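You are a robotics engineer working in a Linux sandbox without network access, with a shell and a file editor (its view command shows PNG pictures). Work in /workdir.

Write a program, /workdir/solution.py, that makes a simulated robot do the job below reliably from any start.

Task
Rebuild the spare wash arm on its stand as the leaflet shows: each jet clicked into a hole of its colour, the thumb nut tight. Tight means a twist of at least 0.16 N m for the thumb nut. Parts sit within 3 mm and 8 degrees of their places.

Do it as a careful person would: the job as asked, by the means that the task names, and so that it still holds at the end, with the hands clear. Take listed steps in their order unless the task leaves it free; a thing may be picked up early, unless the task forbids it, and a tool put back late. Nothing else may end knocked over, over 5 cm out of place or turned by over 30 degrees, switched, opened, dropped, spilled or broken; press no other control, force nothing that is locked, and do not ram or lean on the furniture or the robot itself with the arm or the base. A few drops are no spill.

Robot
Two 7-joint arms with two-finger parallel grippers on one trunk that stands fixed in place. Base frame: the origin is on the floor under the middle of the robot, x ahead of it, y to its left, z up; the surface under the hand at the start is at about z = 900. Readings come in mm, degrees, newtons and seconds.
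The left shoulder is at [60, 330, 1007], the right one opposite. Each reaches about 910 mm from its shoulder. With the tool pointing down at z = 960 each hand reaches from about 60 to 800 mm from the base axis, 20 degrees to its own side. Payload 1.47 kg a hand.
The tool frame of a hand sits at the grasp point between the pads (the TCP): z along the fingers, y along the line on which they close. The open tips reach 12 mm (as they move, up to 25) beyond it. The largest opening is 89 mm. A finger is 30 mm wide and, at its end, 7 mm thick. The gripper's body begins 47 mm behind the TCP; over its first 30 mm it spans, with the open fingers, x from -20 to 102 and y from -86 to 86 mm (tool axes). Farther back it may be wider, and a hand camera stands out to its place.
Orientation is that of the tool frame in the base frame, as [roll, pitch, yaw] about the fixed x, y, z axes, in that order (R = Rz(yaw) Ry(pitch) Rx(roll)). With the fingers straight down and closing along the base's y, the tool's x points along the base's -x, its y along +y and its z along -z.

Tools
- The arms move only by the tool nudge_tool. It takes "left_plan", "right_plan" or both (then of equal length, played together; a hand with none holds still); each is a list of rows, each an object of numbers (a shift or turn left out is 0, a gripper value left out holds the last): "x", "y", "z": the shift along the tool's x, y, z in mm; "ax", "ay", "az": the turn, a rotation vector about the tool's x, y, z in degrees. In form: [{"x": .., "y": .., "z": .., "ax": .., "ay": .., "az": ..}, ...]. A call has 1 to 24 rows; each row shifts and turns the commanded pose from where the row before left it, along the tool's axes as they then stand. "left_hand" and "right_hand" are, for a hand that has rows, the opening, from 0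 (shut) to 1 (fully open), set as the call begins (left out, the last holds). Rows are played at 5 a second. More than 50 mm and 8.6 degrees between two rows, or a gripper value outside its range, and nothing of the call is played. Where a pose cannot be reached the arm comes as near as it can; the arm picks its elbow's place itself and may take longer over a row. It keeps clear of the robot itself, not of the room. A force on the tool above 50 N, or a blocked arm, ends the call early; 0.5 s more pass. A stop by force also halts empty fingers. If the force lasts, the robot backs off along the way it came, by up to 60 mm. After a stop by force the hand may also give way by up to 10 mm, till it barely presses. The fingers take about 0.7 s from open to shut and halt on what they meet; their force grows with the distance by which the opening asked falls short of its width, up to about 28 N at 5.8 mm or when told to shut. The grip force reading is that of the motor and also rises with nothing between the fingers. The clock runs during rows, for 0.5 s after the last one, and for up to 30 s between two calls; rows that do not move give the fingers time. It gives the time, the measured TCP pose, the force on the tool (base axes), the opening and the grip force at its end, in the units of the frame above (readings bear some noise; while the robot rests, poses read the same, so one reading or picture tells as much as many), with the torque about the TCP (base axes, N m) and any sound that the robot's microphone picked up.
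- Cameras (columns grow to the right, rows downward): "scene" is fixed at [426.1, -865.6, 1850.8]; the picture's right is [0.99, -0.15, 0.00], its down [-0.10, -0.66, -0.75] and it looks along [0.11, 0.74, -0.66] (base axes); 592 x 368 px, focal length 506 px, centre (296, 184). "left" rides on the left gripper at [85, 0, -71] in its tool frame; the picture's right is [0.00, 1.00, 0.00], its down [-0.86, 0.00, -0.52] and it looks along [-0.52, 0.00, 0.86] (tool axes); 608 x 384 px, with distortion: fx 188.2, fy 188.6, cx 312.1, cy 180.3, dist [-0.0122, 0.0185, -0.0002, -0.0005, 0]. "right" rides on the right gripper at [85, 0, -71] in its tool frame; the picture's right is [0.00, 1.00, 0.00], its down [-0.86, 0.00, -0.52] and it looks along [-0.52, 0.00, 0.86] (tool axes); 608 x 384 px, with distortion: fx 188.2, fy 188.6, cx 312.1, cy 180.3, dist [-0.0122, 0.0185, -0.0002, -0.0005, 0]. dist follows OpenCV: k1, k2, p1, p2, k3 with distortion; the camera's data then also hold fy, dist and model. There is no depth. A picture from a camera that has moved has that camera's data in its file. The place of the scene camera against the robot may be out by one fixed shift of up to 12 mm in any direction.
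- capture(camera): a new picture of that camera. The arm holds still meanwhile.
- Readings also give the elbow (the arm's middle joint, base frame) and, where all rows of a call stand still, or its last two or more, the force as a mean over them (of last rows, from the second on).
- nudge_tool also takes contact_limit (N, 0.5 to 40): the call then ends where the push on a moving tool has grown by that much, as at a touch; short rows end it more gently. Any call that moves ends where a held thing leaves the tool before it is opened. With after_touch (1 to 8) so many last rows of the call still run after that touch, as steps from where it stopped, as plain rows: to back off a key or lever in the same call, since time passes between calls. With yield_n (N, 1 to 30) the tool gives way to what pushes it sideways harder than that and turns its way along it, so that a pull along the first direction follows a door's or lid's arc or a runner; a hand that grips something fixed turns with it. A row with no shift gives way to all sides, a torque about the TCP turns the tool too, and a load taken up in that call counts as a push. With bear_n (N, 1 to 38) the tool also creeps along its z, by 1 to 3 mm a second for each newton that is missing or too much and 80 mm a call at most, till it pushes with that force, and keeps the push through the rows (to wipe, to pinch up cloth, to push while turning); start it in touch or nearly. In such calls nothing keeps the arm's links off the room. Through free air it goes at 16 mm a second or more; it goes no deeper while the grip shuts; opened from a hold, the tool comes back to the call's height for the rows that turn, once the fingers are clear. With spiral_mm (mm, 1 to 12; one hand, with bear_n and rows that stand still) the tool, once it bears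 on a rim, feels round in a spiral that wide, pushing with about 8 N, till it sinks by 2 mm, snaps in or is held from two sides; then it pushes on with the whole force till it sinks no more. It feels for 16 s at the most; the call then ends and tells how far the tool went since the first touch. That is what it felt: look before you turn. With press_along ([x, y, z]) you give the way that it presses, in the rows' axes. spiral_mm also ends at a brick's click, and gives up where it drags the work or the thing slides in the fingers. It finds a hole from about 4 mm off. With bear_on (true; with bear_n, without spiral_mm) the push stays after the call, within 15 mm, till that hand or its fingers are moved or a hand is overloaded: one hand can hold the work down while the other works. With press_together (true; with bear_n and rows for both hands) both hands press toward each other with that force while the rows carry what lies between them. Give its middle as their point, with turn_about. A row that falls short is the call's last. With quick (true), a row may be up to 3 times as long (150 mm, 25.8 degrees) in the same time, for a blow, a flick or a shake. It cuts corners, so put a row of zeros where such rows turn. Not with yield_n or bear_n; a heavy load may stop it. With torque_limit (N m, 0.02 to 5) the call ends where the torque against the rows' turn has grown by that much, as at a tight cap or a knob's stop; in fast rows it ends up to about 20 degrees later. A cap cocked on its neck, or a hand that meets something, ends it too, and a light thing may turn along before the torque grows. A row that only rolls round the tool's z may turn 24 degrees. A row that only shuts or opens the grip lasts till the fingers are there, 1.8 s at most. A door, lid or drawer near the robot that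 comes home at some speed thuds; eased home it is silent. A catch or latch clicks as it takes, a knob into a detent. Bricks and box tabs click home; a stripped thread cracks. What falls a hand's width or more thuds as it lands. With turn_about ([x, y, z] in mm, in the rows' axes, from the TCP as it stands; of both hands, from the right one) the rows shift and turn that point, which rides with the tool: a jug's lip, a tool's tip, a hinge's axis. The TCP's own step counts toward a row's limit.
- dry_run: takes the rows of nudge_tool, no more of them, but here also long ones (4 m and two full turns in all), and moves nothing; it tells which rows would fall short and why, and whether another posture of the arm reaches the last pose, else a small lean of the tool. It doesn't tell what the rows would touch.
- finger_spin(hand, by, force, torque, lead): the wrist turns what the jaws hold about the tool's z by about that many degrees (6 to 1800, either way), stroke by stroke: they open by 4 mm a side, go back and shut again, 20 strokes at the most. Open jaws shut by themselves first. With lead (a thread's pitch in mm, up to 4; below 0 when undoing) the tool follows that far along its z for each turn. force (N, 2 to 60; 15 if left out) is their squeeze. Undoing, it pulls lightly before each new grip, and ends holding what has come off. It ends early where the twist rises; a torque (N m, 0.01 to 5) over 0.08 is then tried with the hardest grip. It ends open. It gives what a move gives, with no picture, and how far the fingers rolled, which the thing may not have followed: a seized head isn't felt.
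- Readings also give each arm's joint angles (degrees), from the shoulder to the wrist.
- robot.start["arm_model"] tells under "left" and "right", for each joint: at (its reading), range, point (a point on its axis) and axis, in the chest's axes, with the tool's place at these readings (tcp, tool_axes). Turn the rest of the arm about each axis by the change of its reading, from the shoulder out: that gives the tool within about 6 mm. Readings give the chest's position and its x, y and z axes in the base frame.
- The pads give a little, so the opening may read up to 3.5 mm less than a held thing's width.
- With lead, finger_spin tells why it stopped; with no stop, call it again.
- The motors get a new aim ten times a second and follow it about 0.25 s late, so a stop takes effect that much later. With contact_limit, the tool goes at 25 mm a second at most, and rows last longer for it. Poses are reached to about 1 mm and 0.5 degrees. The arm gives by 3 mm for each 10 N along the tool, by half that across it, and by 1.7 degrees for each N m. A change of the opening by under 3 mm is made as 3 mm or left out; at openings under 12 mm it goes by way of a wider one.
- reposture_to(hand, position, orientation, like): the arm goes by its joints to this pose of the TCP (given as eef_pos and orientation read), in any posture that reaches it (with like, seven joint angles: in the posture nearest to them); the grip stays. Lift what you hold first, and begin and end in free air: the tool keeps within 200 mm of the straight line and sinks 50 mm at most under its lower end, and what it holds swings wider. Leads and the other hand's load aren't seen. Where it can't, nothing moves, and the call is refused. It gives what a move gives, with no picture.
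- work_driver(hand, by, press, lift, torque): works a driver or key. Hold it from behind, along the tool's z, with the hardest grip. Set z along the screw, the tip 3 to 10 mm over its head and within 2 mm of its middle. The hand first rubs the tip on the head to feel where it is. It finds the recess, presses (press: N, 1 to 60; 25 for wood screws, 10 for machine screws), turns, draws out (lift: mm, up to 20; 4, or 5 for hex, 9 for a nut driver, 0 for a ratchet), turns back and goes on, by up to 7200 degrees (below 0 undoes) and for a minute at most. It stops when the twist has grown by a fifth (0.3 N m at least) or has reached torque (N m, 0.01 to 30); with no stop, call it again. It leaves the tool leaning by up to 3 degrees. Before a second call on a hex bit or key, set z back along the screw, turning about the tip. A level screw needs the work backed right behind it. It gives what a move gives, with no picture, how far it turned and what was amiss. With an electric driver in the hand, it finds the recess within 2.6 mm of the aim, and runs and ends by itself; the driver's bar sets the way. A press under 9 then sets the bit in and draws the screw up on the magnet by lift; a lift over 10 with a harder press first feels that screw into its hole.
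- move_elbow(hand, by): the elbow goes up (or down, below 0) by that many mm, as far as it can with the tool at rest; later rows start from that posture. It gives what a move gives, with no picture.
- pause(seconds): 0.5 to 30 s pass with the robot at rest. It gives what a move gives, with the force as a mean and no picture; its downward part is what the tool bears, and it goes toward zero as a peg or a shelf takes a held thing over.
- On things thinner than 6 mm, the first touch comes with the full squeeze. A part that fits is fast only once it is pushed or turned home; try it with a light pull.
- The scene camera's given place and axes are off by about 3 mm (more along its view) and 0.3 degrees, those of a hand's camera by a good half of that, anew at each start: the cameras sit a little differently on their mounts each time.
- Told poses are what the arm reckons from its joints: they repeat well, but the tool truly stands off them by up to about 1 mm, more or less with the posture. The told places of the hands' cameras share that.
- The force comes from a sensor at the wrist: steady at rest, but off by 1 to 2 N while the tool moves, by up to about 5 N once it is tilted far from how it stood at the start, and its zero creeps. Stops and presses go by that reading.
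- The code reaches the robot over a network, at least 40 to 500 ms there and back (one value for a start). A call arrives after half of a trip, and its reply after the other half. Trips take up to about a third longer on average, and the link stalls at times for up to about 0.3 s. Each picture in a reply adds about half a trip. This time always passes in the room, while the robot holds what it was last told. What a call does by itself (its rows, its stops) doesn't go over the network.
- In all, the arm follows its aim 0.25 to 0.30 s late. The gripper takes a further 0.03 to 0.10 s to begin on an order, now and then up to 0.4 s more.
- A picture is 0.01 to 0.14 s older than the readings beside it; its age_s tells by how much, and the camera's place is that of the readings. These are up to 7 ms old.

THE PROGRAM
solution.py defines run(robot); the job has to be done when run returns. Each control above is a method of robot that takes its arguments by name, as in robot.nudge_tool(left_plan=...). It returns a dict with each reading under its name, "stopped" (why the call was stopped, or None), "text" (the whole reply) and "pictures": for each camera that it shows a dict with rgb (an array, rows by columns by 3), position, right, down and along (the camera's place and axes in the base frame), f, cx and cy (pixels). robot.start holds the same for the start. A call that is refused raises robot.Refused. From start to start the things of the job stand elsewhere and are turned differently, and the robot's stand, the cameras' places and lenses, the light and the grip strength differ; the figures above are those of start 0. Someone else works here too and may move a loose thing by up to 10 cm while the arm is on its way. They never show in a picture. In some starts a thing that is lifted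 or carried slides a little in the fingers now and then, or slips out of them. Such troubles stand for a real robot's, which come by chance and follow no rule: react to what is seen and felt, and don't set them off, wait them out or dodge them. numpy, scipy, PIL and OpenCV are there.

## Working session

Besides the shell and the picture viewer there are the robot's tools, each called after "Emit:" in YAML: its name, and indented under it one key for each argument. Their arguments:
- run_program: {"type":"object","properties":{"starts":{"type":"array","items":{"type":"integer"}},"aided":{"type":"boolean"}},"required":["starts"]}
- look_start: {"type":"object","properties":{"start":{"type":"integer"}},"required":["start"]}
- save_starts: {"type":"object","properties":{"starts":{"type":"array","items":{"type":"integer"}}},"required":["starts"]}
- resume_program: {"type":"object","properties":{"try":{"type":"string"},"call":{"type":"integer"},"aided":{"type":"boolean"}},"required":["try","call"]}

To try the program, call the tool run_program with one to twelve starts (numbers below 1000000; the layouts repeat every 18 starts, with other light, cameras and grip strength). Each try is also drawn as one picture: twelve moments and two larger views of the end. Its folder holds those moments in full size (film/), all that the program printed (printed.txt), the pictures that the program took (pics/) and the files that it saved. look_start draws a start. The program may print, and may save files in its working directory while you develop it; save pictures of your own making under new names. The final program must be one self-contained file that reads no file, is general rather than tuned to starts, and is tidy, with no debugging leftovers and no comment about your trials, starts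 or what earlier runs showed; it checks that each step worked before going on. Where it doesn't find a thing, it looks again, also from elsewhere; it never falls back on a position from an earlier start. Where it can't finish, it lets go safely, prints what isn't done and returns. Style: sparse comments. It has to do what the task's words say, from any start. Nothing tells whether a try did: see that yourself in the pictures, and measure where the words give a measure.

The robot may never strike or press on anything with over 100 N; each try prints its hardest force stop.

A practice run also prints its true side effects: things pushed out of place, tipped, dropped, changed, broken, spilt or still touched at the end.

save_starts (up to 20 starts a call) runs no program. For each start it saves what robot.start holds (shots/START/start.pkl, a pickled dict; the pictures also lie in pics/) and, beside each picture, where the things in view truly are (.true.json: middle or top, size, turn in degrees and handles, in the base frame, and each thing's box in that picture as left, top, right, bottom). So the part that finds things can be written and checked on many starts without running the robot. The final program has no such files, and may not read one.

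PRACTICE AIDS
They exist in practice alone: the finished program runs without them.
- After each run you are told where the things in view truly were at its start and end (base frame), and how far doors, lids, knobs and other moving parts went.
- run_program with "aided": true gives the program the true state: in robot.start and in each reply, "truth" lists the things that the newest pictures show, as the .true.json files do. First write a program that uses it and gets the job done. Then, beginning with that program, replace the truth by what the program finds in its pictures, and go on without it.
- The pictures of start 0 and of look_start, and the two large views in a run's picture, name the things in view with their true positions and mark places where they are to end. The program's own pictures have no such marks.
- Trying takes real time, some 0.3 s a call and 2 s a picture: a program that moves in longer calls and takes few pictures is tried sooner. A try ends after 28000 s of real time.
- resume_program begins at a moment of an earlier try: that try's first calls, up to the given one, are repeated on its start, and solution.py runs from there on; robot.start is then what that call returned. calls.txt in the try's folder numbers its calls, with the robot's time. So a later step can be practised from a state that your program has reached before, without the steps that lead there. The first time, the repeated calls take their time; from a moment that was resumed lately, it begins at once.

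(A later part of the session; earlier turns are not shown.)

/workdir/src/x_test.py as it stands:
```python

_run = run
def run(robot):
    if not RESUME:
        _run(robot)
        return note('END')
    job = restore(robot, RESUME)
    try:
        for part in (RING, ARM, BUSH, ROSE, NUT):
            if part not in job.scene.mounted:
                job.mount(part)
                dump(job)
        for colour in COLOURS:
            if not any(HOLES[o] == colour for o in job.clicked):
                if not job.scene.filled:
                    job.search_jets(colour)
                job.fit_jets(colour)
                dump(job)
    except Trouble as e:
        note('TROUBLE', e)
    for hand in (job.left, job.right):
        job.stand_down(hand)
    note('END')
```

```bash
cd /workdir; ls; wc -l src/*; cat build.sh; cat src/a_base.py
```

```text
__pycache__
build.sh
dev
mont.py
pics
pm.py
pr.sh
runs
shots
solution.py
src
start0
tr.py
v
    86 src/a_base.py
   256 src/b_vis.py
   266 src/c_vis.py
   309 src/d_arm.py
   543 src/e_job.py
   555 src/f_jets.py
    23 src/x_test.py
    44 src/z_dev.py
  2082 total
#!/bin/bash
# usage: build.sh [state file to resume from]
cd /workdir/src; (cat a_base.py b_vis.py c_vis.py d_arm.py e_job.py f_jets.py x_test.py z_dev.py; echo "RESUME = '${1:+/workdir/runs/$1}'") > ../solution.py; python3 -m py_compile ../solution.py && wc -l ../solution.py; date
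"""Rebuild the spare wash arm: ring, arm, bush, rose and nut go on the stand, then the jets."""
from collections import namedtuple
from heapq import heappop, heappush
from itertools import islice, product

import cv2
import numpy as np
from scipy.optimize import least_squares, minimize
from scipy.spatial.transform import Rotation

# Lengths are in mm, angles in degrees; heights of parts count from the table.
Part = namedtuple('Part', 'name radius thick height bore seat')
RING = Part('bearing ring', 19, 12, 12, 6.5, 40)
ARM = Part('wash arm', 26, 26, 26, 10.5, 52)
BUSH = Part('hub bush', 19, 12, 32, 6.5, 58)
ROSE = Part('rinse rose', 27, 14, 14, 6.3, 90)
NUT = Part('thumb nut', 17, 18, 18, 5.5, 105)
TABLE = 900.
SPINDLE_TOP, BASE_RADIUS, BASE_TOP, PITCH = 119, 69.5, 14, 1.5
BAR_HALF, BAR_TOP = np.array([195., 16.]), 22
HOLES = {-175: 'red', -135: 'yellow', -95: 'blue', -55: 'blue',
         55: 'blue', 95: 'blue', 135: 'yellow', 175: 'red'}
COLOURS = ('blue', 'yellow', 'red')
BLOCK_HALF, BLOCK_TOP = np.array([82.6, 50.2]), 20
JET_TRAY_HALF, PARTS_TRAY_HALF, TRAY_RIM, TRAY_FLOOR = (95, 70), (95, 85), 12, 4
# A jet is two convex bodies, each a list of (offset from the head's centre toward the tip, radius).
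JET_BODIES = (((-6.5, 7), (-3.8, 9), (6.5, 9)), ((6.5, 5), (15, 5), (18.5, 3)))
HEAD, TIP = 6.5, 18.5
UP = np.array([0., 0., 1.])


class Trouble(Exception):
    """A step could not be done."""


def norm(v):
    return float(np.linalg.norm(v))


def unit(v):
    return np.asarray(v, float) / max(norm(v), 1e-9)


def turn(vector):
    return cv2.Rodrigues(np.radians(np.asarray(vector, float)))[0]


def turn_of(matrix):
    return np.degrees(Rotation.from_matrix(matrix).as_rotvec())


def heading(angle):
    return np.array([np.cos(np.radians(angle)), np.sin(np.radians(angle)), 0.])


def azimuth(v):
    return float(np.degrees(np.arctan2(v[1], v[0])))


def wrap(angle, period=360):
    return (angle + period / 2) % period - period / 2


def at(point, z):
    return np.array([point[0], point[1], z], float)


def apart(a, b):
    return float(np.hypot(a[0] - b[0], a[1] - b[1]))


def tool(yaw, lean=0.):
    """Fingers down with the camera toward yaw, then leant so that they point that way."""
    return turn([0, 0, yaw]) @ turn([0, -lean, 0]) @ np.diag([1., -1., -1.])


def reach(opening):
    """How far the fingertips stand beyond the TCP."""
    return float(np.interp(opening, [0, 14, 28, 40, 53, 71, 89], [24.5, 25.1, 24.9, 23.9, 22, 17.9, 12]))


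def outline(opening):
    """Half width of the gripper at distances behind the fingertips."""
    half = opening / 2
    return (0, half + 7.5), (38, half + 9), (55, half + 24), (70, half + 42)
```

```bash
cd /workdir; cat src/f_jets.py
```

```text
Hold = namedtuple('Hold', 'head axis')
Grasp = namedtuple('Grasp', 'point axes centre width')
JET_WIDTH, JET_LENGTH, JET_PLAY, JET_RELEASE = 18, 25, 10, 25
FINGERTIP = reach(JET_WIDTH)
PAD_SPOTS = np.array(list(product(np.arange(-12.5, 13, 1.25), [0], FINGERTIP - np.arange(1.6, 8.6, .8))))
ROCK = np.radians(3.5)


def plumb(lean):
    """The downward direction in the frame of a tool with that lean."""
    return -tool(0, lean)[2]


def lean_of(down):
    return float(np.degrees(np.arctan2(-down[0], down[2])))


def overhang(heads, down):
    """How far the fingers reach below a point between them."""
    return 15 * abs(down[0]) + FINGERTIP * down[2] - heads @ down


def laying_lean(axis):
    """The lean at which a held jet lies about level."""
    return 0. if abs(axis[1]) > .5 else float(np.clip(wrap(lean_of(axis) - 90, 180), -30, 55))


def pad_margin(points):
    return np.minimum(15 - abs(points[..., 0]), FINGERTIP - points[..., 2])


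def head_grasps(jet, direct):
    """Ways across the head, to set the jet in a hole or else to lay it down, with a worth for each pad spot."""
    side = unit(np.cross(jet.axis, UP + [1e-3, 0, 0]))
    frame = np.array([np.cross(jet.axis, side), side, -jet.axis]).T
    for lean in (15, 30, 45, 60, 70, 75, 80, 85) if direct else (*range(-135, -29, 15), *range(45, 151, 15)):
        line = PAD_SPOTS[:, None] + np.linspace(-3.8, HEAD, 8)[:, None] * plumb(lean)
        worth = np.clip(pad_margin(line) / 3.5, 0, 1).mean(1)
        if direct:
            below = overhang(PAD_SPOTS, plumb(lean))
            worth = np.where(below > 11, 0, worth - .02 * np.maximum(below - 7.5, 0) - abs(lean - 35) / 250)
        else:
            worth -= .015 * np.maximum(overhang(PAD_SPOTS, plumb(laying_lean(plumb(lean)))) - 9, 0)
        for roll in range(0, 360, 15):
            yield Grasp(None, frame @ tool(roll, lean), jet.head, JET_WIDTH), worth


def lengthwise_grasps(jet):
    """Ways from end to end, or across a slanting head's edges, for a jet whose sides are hemmed in."""
    level, slope = unit(at(jet.axis, 0)), abs(jet.axis[2])
    for flip, lean in product((-90, 90), (0, -15, 15, -30, 30)):
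        axes = tool(azimuth(level) + flip, lean)
        if slope < .4:
            axes = turn(np.degrees(np.cross(level, jet.axis))) @ axes
            yield (Grasp(None, axes, jet.head + (TIP - HEAD) / 2 * jet.axis, JET_LENGTH),
                   .8 * np.clip((pad_margin(PAD_SPOTS) + 1) / 6, 0, 1))
        elif slope < .95:
            yield Grasp(None, axes, jet.head, JET_WIDTH + 4), .6 * np.clip(pad_margin(PAD_SPOTS) / 6, 0, 1)


def held_blob(view, colour, head, scene):
    """The pixels of a held jet; between the fingers its side is often too dark to show colour."""
    blob = Blob(view, colour, head, 27)
    slot = abs((blob.eye + blob.rays * norm(head - blob.eye) - view.tcp) @ view.axes[:, 1]) < 7
    level = view.rgb.max(2)[blob.where]
    backdrop = np.percentile(level[slot & (blob.cover < .2)], 60)
    cap = cv2.morphologyEx(view.cover(colour), cv2.MORPH_CLOSE, np.ones((9, 9), np.uint8))[blob.where]
    dark = np.clip((.8 - level / backdrop) / .35, 0, 1) * (cap < blob.cover + .3)
    blob.weight = blob.weight * np.where(dark > blob.cover + .2, .6 * slot, 1)
    blob.cover = np.maximum(blob.cover, dark)
    for z in (scene.bar_top - BAR_TOP, scene.bar_top, scene.bar_top + 14):
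        blob.ignore(scene.bar.outside(blob.level(z)) < 0)
    return blob


def held_jet(view, colour, hold, scene):
    """The jet's present seat in the fingers, or None where it is not seen."""
    def pose(p):
        return view.tcp + view.axes @ (hold.head + p[:3]), view.axes @ turn([0, -5 * p[3], 0]) @ hold.axis

    blobs, down = [held_blob(view, colour, pose(np.zeros(4))[0], scene)], -view.axes[2]
    fits = [fit_jet(blobs, pose, np.zeros(4), [1., 1.5, 1., 1.5])]
    if fits[0][0] < .88:
        fits += [fit_jet(blobs, pose, [*slid * down, tilt], [.5, 1.5, .5, .5]) for slid in (0, 4) for tilt in (-4, 0, 4)]
    score, head, axis = max(fits, key=lambda f: f[0] + .04 * (f is fits[0]))
    note('in hand', score, (head - view.tcp) @ view.axes - hold.head, lean_of(axis @ view.axes) - lean_of(hold.axis))  #D
    truth('jet', head, axis=axis)  #D
    return Hold((head - view.tcp) @ view.axes, axis @ view.axes) if score > .6 else None


class JetFinder(Hub):
    """Keeping track of the mounted arm and the jets."""

    def see_bar(self, view, span=12, hidden=None):
        """Centre and direction of the mounted arm in this picture, or None."""
        scene = self.scene
        match, centre, direction = fit_mounted_bar(view, scene.hole(0), scene.bar.angle, scene.filled, span, hidden)
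        note('bar', match, centre - scene.hole(0), azimuth(direction), np.degrees(direction[2]))  #D
        if match < .9:
            return None
        scene.stand, scene.bar = at(centre, scene.table), Box(centre, azimuth(direction) % 180, BAR_HALF)
        return centre, direction

    def find_bar_again(self, hand):
        scene = self.scene
        for _ in range(3):
            view = self.overlook(hand, scene.stand + [-60, 0, 290])
            rough = view and find_stand([view], scene.table, Sheet(scene.stand, 200, 1.5))
            for centre in ([scene.stand] + ([] if rough is None else [rough]) if view else []):
                scene.bar = Box(centre, scene.bar.angle, BAR_HALF)
                if self.see_bar(view, 90):
                    return view
            self.find_stand(hand, self.survey(hand, SURVEY))
        raise Trouble('the mounted arm is not found')

    def sits(self, view, offset):
        """Whether the picture shows a jet upright in that hole."""
        head = self.scene.hole(offset) + (HEAD + 1) * UP
        blob = Blob(view, HOLES[offset], head, 22)
        blob.ignore((view.free[blob.where] < 1) & (blob.cover < .5))
        bodies = JET_BODIES[0], ((HEAD, 12), (HEAD + 1, 12))
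        score, seen, _ = fit_jet([blob], lambda p: (at(p, head[2]), -UP), head[:2], .3, bodies)
        note('sits', offset, score, seen - head)  #D
        return score > .62 and apart(seen, head) < 5

    def search_jets(self, colour):
        """Survey the bench again, further afield and under the arm until a jet of that colour shows."""
        scene = self.scene
        views = [self.find_bar_again(self.use(self.right))]
        for hand, places, swing in ((self.right, SURVEY, 0), (self.right, WIDER_SURVEY, 0),
                                    (self.right, SURVEY, 1), (self.left, SURVEY, 0), (self.left, WIDER_SURVEY, 0)):
            if swing:
                self.turn_bar(76 if scene.bar.angle > 96 else 116)
                views = []
            views += self.survey(hand, places)
            self.list_jets(views)
            if any(jet.colour == colour for jet in scene.jets):
                return
        raise Trouble(f'no {colour} jet is found')

    def study(self, hand, jet):
        """Measure a loose jet from close by; tells whether it is still there."""
        scene, views = self.scene, []
        for angle in (0, 180, 270, 90, 225, 315):
            eye = jet.head + 70 * heading(angle) + 170 * UP
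            sight = jet.head + np.linspace(.22, .45, 4)[:, None] * (eye - jet.head)
            if len(views) < 2 and scene.bar.outside(sight).min() > 14:
                views += filter(None, [self.overlook(hand, eye)])
        seen = views and self.measure_jet(views, jet.colour, jet.head)
        if not seen or norm(seen.head - jet.head) > 22:
            return False
        jet.head, jet.axis, jet.racked = seen.head, seen.axis, seen.racked
        truth('jet', jet.head, axis=jet.axis)  #D
        return True

    def see_jet(self, view, jet):
        """Correct the jet's place from a picture taken just over it; tells whether it is still there."""
        blob = Blob(view, jet.colour, jet.head + 3 * jet.axis)
        blob.ignore((view.free[blob.where] < 1) & (blob.cover < .5))
        if self.scene.block is not None and self.scene.block.outside(jet.head) > 0:
            blob.ignore((self.scene.block.outside(blob.level(self.scene.table + BLOCK_TOP)) < 0) & (blob.cover < .5))
        score, head, axis = fit_jet([blob], lambda p: (jet.head + [*p[:2], 0], turn(5 * p[2] * UP) @ jet.axis),
                                    np.zeros(3), [.2, .2, 1.5], JET_BODIES[:1] if jet.racked else JET_BODIES)
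        note('over jet', score, head - jet.head)  #D
        if score < .6 or apart(head, jet.head) > 6:
            return False
        jet.head, jet.axis = head, axis
        truth('jet', jet.head, axis=jet.axis)  #D
        return True

    def turn_bar(self, angle):
        """Swing the mounted arm with a finger on each side of it."""
        hand, scene = self.use(self.left), self.scene
        self.find_bar_again(hand)
        for offset, flip in product((115, 155, 75), (180, 0)):
            axes = tool(scene.bar.angle + flip)
            point = scene.hole(offset) + (reach(50) - 12) * UP
            if self.try_travel(hand, point + 45 * UP, axes, 50):
                break
        else:
            raise Trouble('the arm cannot be turned')
        hand.feel(point)
        hand.grip(2 * BAR_HALF[1] + 5)
        steps = np.linspace(0, angle - scene.bar.angle, int(abs(angle - scene.bar.angle) / 2) + 2)
        hand.play(rows_of([turned(hand.pose, scene.stand, step) for step in steps]) + [{}] * 4, contact_limit=5)
        scene.bar = Box(scene.stand, (azimuth(hand.axes[:, 0])) % 180, BAR_HALF)
        hand.grip(50)
        hand.rise(point[2] + 45)
        self.find_bar_again(hand)


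class JetPlanner(JetFinder):
    """Choosing how to take a jet and how to bring it to a hole."""

    def ranked(self, hand, jet, options):
        """The grasps that keep the gripper clear of everything, best first."""
        scene, queue = self.scene, []
        for index, (grasp, worth) in enumerate(options):
            axes = grasp.axes
            if axes[2, 2] < -.45 and abs(axes[2, 1]) < .55 and hand.chain.in_reach(jet.head, axes):
                wring = wrap(azimuth(np.cross(UP, axes[:, 1])) - hand.bearing(jet.head))
                cost = (wring / 200) ** 2 + abs(axes[2, 1]) + scene.overreach((jet.head, axes)) / 100
                heappush(queue, (cost - worth.max(), index, grasp, worth))
        while queue:
            cost, index, grasp, worth = heappop(queue)
            if grasp.point is not None:
                yield grasp
                continue
            good = np.flatnonzero(worth > .3)
            poses = [(grasp.centre - grasp.axes @ spot, grasp.axes) for spot in PAD_SPOTS[good]]
            balls = np.r_[gripper_balls(grasp.width + JET_PLAY), gripper_balls(grasp.width)[:40]]
            if poses and (clear := scene.clearance(poses, balls, jet, 1.5) > .5).any():
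                left = np.where(clear, worth[good] - .3 * (scene.clearance(poses, balls, jet, 3.5) < .5), -9)
                grasp = grasp._replace(point=poses[left.argmax()][0])
                heappush(queue, (cost + worth.max() - left.max(), index, grasp, worth))

    def first_feasible(self, hand, jet, options, then):
        """The best grasp that the arm can reach and for which then(state, hold) finds a sequel."""
        scene = self.scene
        for grasp in islice(self.ranked(hand, jet, options), 40):
            above = grasp.point + 30 * UP, grasp.axes
            there = scene.route(hand, self.state(hand), above, gripper_balls(grasp.width + JET_PLAY))
            if there and hand.chain.follow(there[1][1], [(grasp.point, grasp.axes)], scene.table) is not None:
                if then(there[1], Hold((jet.head - grasp.point) @ grasp.axes, jet.axis @ grasp.axes)):
                    note('grasp', jet.colour, jet.head, grasp.width, 'yaw', azimuth(np.cross(UP, grasp.axes[:, 1])), 'lean', lean_of(-grasp.axes[2]), lean_of(jet.axis @ grasp.axes), (jet.head - grasp.point) @ grasp.axes)  #D
                    return grasp

    def look_pose(self, hole, axes, hold):
        """A pose from which the camera sees the hole just past the fingertips."""
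        point = hole + 38 * UP - axes @ hold.head
        eye, corner = point + axes @ CAMERA, point + axes @ [15, 0, FINGERTIP]
        sighted = eye + (corner - eye) * (eye[2] - hole[2]) / (eye[2] - corner[2])
        return point + hole - sighted - 20 * unit(at(axes[:, 0] + axes[:, 2], 0)), axes

    def plan_insertion(self, hand, state, hold, offsets):
        """A free hole and the tool's axes for setting the held jet in it."""
        scene, lean = self.scene, lean_of(hold.axis)
        balls, square = gripper_balls(JET_RELEASE), scene.bar.angle - 90
        seated = max(HEAD, overhang(hold.head, hold.axis)) + 1
        for offset in sorted(offsets, key=lambda o: o * -hand.out):
            hole = scene.hole(offset)
            for yaw in sorted(square + np.arange(-75, 76, 15), key=lambda y: abs(y - square) + .8 * abs(y - hand.bearing(hole))):
                axes = tool(yaw, lean)
                look, over, low, sunk = [self.look_pose(hole, axes, hold)] + [
                    (hole + height * UP - axes @ hold.head, axes) for height in (38, seated, seated - abs(offset) * ROCK - 2)]
                if (not hand.chain.in_reach(over[0] + 10 * UP, axes) or scene.overreach(over) > 10
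                        or scene.clearance([*between(look, over, 12), low], balls, slack=3).min() < .5
                        or scene.clearance([sunk], gripper_balls(JET_WIDTH), ARM)[0] < 4):
                    continue
                there = scene.route(hand, state, look, balls)
                if there and hand.chain.follow(there[1][1], [*between(look, over), sunk], scene.table) is not None:
                    return offset, yaw

    def plan_laying(self, hand, state, hold):
        """The pose that lays the held jet on a free spot, its stem toward the robot."""
        scene, lean = self.scene, laying_lean(hold.axis)
        balls = gripper_balls(JET_LENGTH + JET_PLAY)
        height = max(9, overhang(hold.head, plumb(lean)))
        for spot in self.free_spots(hand, (390, 420, 450, 480), range(0, 360 * hand.out, 30 * hand.out))[:8]:
            def cost(yaw):
                again = azimuth(tool(yaw, lean) @ -hold.axis)
                return wrap(yaw - hand.bearing(spot)) ** 2 + 2 * wrap(again - hand.bearing(spot)) ** 2

            for yaw in sorted(range(-180, 180, 15), key=cost)[:8]:
                axes = tool(yaw, lean)
                low = spot + (height + 1) * UP - axes @ hold.head, axes
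                there = scene.clearance([low], balls, slack=8)[0] > .5 and scene.route(hand, state, (low[0] + 25 * UP, axes), balls)
                if there and hand.chain.follow(there[1][1], [low], scene.table) is not None:
                    return low


class Job(JetPlanner):
    """Setting the jets and pressing them home."""

    def __init__(self, robot):
        super().__init__(robot)
        self.clicked, self.misses = set(), []

    def take(self, hand, jet, grasp):
        """Lift the jet; gives its seat in the fingers, or None."""
        axes, opening, planned = grasp.axes, grasp.width + JET_PLAY, jet.head
        self.travel(hand, grasp.point + 30 * UP, axes, opening)
        if not self.see_jet(hand.look(), jet):
            return None
        point = grasp.point + jet.head - planned
        hand.settle(point + 14 * UP, axes, .5, contact_limit=3)
        blocked = hand.feel(point, axes, 3, 3) and hand.point[2] > point[2] + 2
        if not blocked:
            hand.settle(point, axes, .5, contact_limit=3)
            hand.grip(0)
        note('took', blocked, hand.point - point, hand.opening, hand.read('contact_force'))  #D
        if blocked or abs(hand.opening + 1.5 - grasp.width) > (3.5 if grasp.width == JET_WIDTH else 12):
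            hand.grip(opening)
            hand.rise(point[2] + 30)
            return None
        head = (jet.head - hand.point) @ hand.axes
        head[1] = (planned - grasp.centre) @ axes[:, 1]
        hold = Hold(head, jet.axis @ axes)
        hand.carry([jet.head, jet.head + 10 * jet.axis], 9)
        self.scene.jets.remove(jet)
        hand.rise(point[2] + 32)
        self.check_hold(hand)
        return hold

    def lay_down(self, hand, colour, hold):
        plan = self.plan_laying(hand, self.state(hand), hold)
        if not plan:
            self.unwind(hand)
            plan = self.plan_laying(hand, self.state(hand), hold)
        if not plan:
            raise Trouble('there is no room to lay a jet down')
        point, axes = plan
        self.travel(hand, point + 25 * UP, axes)
        hand.feel(point - 4 * UP, axes, 3, 3)
        self.scene.jets.append(Jet(colour, at(hand.point + axes @ hold.head, self.scene.table + 9), axes @ hold.axis))
        hand.grip(hand.opening + 14)
        hand.rise(point[2] + 40)

    def relocate(self, hand, jet):
        """Lay an awkward jet where it is easy to take; tells whether there was a way to try."""
        grasps = [*head_grasps(jet, False), *lengthwise_grasps(jet)]
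        grasp = self.first_feasible(hand, jet, grasps, lambda state, hold: self.plan_laying(hand, state, hold))
        hold = grasp and self.take(hand, jet, grasp)
        if hold:
            self.lay_down(hand, jet.colour, hold)
        elif grasp:
            self.lose(jet)
        return bool(grasp)

    def lose(self, jet):
        note('LOST', jet.colour, jet.head)  #D
        self.misses.append(jet.head)
        self.search_jets(jet.colour)

    def sight_hole(self, hand, colour, hold, offset, yaw):
        """See the held jet and its hole in one picture."""
        for _ in range(3):
            self.travel(hand, *self.look_pose(self.scene.hole(offset), tool(yaw, lean_of(hold.axis)), hold))
            view, expected = hand.look(), self.scene.hole(offset)
            hold = held_jet(view, colour, hold, self.scene) or hold
            found = self.see_bar(view, hidden=view.tcp + view.axes @ hold.head)
            if not found:
                self.find_bar_again(hand)
            elif apart(self.scene.hole(offset), expected) < 10:
                hole = found[0] + offset * found[1]
                ring = colour_ring(view, hole, colour, 3)
                note('hole', offset, hole, None if ring is None else ring - hole)  #D
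                return hold, hole if ring is None else ring
        raise Trouble(f'a {colour} hole is not seen')

    def insert(self, hand, colour, hold, offsets):
        """Set the held jet in one of these holes, or lay it down again."""
        for attempt in range(4):
            plan = abs(lean_of(hold.axis)) < 95 and overhang(hold.head, hold.axis) < 14 and self.plan_insertion(
                hand, self.state(hand), hold, offsets)
            if not plan:
                break
            offset, yaw = plan
            hold, hole = self.sight_hole(hand, colour, hold, offset, yaw)
            axes, sink = tool(yaw, lean_of(hold.axis)), abs(offset) * ROCK
            seated = max(HEAD + 1, overhang(hold.head, hold.axis))
            base = hole - axes @ hold.head + (0, 0, .8, -.8)[attempt] * heading(self.scene.bar.angle)
            hand.move(base + 36 * UP, axes, 20, contact_limit=5)
            hand.settle(base + (TIP + 4) * UP, axes, .35, contact_limit=3)
            for force in (3, 6):
                hand.feel(base + (seated - sink - 3) * UP, axes, force, 2)
                self.check_hold(hand)
                height = hand.point[2] - base[2] + sink
                note('insert', offset, 'yaw', yaw, 'seated', seated, height, hand.point - base, hand.read('contact_force'))  #D
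                if height < TIP - 3.5:
                    return self.release(hand, hold, offset, base[2] + seated)
            hand.rise(base[2] + 38)
        self.lay_down(hand, colour, hold)

    def release(self, hand, hold, offset, level):
        scene, axes = self.scene, hand.axes
        hand.move(at(hand.point, level), stride=3)
        hand.grip(JET_RELEASE)
        scene.filled.add(offset)
        hand.rise(level + 30)
        self.travel(hand, *self.look_pose(scene.hole(offset), axes, hold))
        view = hand.look()
        if not (self.see_bar(view) and self.sits(view, offset)) and not self.inspect(hand, offset):
            scene.filled.remove(offset)
            raise Slipped('a jet did not stay in its hole')

    def inspect(self, hand, offset):
        """Look straight down on a hole; tells whether a jet sits in it."""
        scene = self.scene
        view = self.overlook(hand, scene.hole(offset) + [-20, 0, 185])
        if not view or not self.see_bar(view):
            self.find_bar_again(hand)
            view = self.overlook(hand, scene.hole(offset) + [-20, 0, 185])
        return bool(view) and self.sits(view, offset)

    def drag(self, hand, jet):
        """Straddle a jet that lies against a rim and draw it into the open; tells whether there was a way."""
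        scene, start = self.scene, at(jet.head, self.scene.table + TRAY_RIM + 1.5 + FINGERTIP)

        def room(angle, distance):
            return scene.room(start + distance * heading(angle), jet)

        for angle in sorted(range(0, 360, 15), key=lambda a: 15 * abs(heading(a) @ jet.axis) - room(a, 35) - room(a, 15)):
            for yaw in sorted((angle - 90, angle + 90), key=lambda y: abs(wrap(y - hand.bearing(start)))):
                axes, shift = tool(yaw), 35 * heading(angle)
                if (room(angle, 8) > room(angle, 0) + 2 and jet.head[2] < scene.table + 12
                        and scene.clearance(between((start, axes), (start + shift, axes), 6), gripper_balls(28), jet, 1).min() > .5
                        and self.try_travel(hand, start + 30 * UP, axes, 28)):
                    note('drag', jet.colour, jet.head, angle)  #D
                    if not self.see_jet(hand.look(), jet):
                        self.lose(jet)
                        return True
                    hand.settle(at(jet.head, start[2] + 10), axes, contact_limit=3)
                    hand.feel(at(jet.head, start[2] - .5), axes, 3, 2)
                    hand.grip(JET_WIDTH + 2)
                    hand.feel(hand.point + shift, axes, 6, 3)
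                    jet.head = at(hand.point, jet.head[2])
                    hand.grip(30)
                    hand.rise(start[2] + 30)
                    return True
        return False

    def make_room(self, hand, jet):
        """Free a jet that cannot be taken: turn the arm away, drag the jet out or move a neighbour."""
        scene = self.scene
        self.misses.append(jet.head)
        angle = self.roomy_angle([jet])
        if abs(angle - scene.bar.angle) > 6 and scene.bar.outside(jet.head) < 70:
            return self.turn_bar(angle)
        if self.drag(hand, jet):
            return None
        for other in sorted((j for j in scene.jets if j is not jet and not j.racked), key=lambda j: norm(j.head - jet.head)):
            if norm(other.head - jet.head) < 60 and self.study(hand, other):
                if self.relocate(hand, other) or self.drag(hand, other):
                    return None
        if scene.bar.outside(jet.head) < 130:
            self.turn_bar(76 if scene.bar.angle > 96 else 116)
        self.unwind(self.use(hand))

    def bring_jet(self, colour, offsets):
        """One step toward a jet of this colour in one of these holes."""
        jets = [jet for jet in self.scene.jets if jet.colour == colour]
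        if not jets:
            return self.search_jets(colour)
        jet = min(jets, key=lambda j: (sum(norm(j.head - miss) < 15 for miss in self.misses) // 2, j.racked))
        hand = self.use(self.left if jet.head[1] > 150 else self.right)
        if abs(hand.read('joint angles')[2]) > 25:
            self.unwind(hand)
        if not jet.racked and not self.study(hand, jet):
            return self.lose(jet)
        grasp = self.first_feasible(hand, jet, head_grasps(jet, True),
                                    lambda state, hold: self.plan_insertion(hand, state, hold, offsets))
        if grasp:
            hold = self.take(hand, jet, grasp)
            return self.insert(hand, colour, hold, offsets) if hold else self.lose(jet)
        if jet.racked or not self.relocate(hand, jet):
            self.make_room(hand, jet)

    def hover(self, hand, offset):
        """Bring shut fingertips over a jet; gives the tool's height at which they meet it."""
        scene = self.scene

        def pose(lean, swing):
            top = scene.hole(offset) + (2 * HEAD + 1) * UP
            axes = tool(hand.bearing(top) + swing, lean)
            return top - axes @ [-15 * (lean > 0), 0, reach(0)], axes

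        for option in sorted(product((0, 10, 20, 30), range(-90, 91, 30)), key=lambda o: o[0] + abs(o[1]) / 10):
            point, axes = pose(*option)
            if (scene.clearance([(point - (abs(offset) * ROCK + 2) * UP, axes)], gripper_balls(0), ARM, 4)[0] > 3
                    and hand.chain.in_reach(point + 45 * UP, axes) and self.try_travel(hand, point + 30 * UP, axes, 0)):
                view = hand.look()
                return pose(*option) if self.see_bar(view) and apart(pose(*option)[0], point) < 8 else None

    def press(self, offsets):
        """Click these jets home; a pair is pressed at once so that the stand cannot tip."""
        hands = [self.left if offset > 0 else self.right for offset in offsets]
        if len(hands) == 1:
            self.use(hands[0])
        poses = [self.hover(hand, offset) for hand, offset in zip(hands, offsets)]
        if any(pose is None for pose in poses):
            return self.find_bar_again(self.use(hands[0]))
        for hand, (point, axes) in zip(hands, poses):
            hand.settle(point + 4 * UP, axes, .7, contact_limit=3)
        snaps = self.link.snaps
        lowest, push = self.bear(hands, 41, lambda: self.link.snaps - snaps >= len(hands))
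        sunk = np.mean([point[2] - low[2] for low, (point, _) in zip(lowest, poses)])
        note('pressed', offsets, self.link.snaps - snaps, sunk)  #D
        for hand, (point, _) in zip(hands, poses):
            hand.rise(point[2] + 30)
        if self.link.snaps - snaps >= len(hands) or push > 37 and -1 < sunk < 5 + abs(sum(offsets)) * ROCK:
            return self.clicked.update(offsets)
        for hand, offset in zip(hands, offsets):
            if not self.inspect(self.use(hand), offset):
                self.scene.filled.remove(offset)

    def fit_jets(self, colour):
        holes = [offset for offset in HOLES if HOLES[offset] == colour]
        for _ in range(12 * len(holes)):
            empty = [offset for offset in holes if offset not in self.scene.filled]
            loose = [offset for offset in holes if offset not in self.clicked]
            try:
                if empty:
                    self.bring_jet(colour, empty)
                elif loose:
                    self.press(loose[:1] if colour == 'blue' else holes)
                else:
                    return
            except Slipped as slip:
                note('SLIPPED', slip)  #D
                self.search_jets(colour)
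        raise Trouble(f'a {colour} jet does not go in')

    def rebuild(self):
        self.get_bearings()
        for part in (RING, ARM, BUSH, ROSE, NUT):
            dump(self)  #D
            self.mount(part)
        dump(self)  #D
        self.search_jets(COLOURS[0])
        for colour in COLOURS:
            self.fit_jets(colour)
            dump(self)  #D

    def left_to_do(self):
        return ([part.name for part in (RING, ARM, BUSH, ROSE, NUT) if part not in self.scene.mounted]
                + [f'{colour} jet' for offset, colour in HOLES.items() if offset not in self.clicked])

    def stand_down(self, hand):
        """Put back what the hand holds, let go and withdraw."""
        if len(hand.load):
            point, axes = hand.origin
            on_spindle = apart(hand.point, self.scene.stand) < 30 and hand.point[2] < self.scene.table + SPINDLE_TOP + 22
            if not on_spindle:
                self.try_travel(hand, point + 40 * UP, axes)
                hand.feel(at(hand.point, self.scene.table + 10))
            hand.grip(hand.opening + 12)
        if norm(hand.point - hand.rest[0]) > 20:
            hand.rise(self.scene.table + 170)
            self.park(hand)


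def run(robot):
    job = Job(robot)
    try:
        job.rebuild()
    except (Trouble, robot.Refused) as trouble:
        print(f'Stopped, as {trouble}. Not done: {", ".join(job.left_to_do())}.')
    for hand in (job.left, job.right):
        try:
            job.stand_down(hand)
        except (Trouble, robot.Refused) as trouble:
            print(f'The {hand.side} hand is not parked: {trouble}.')
```

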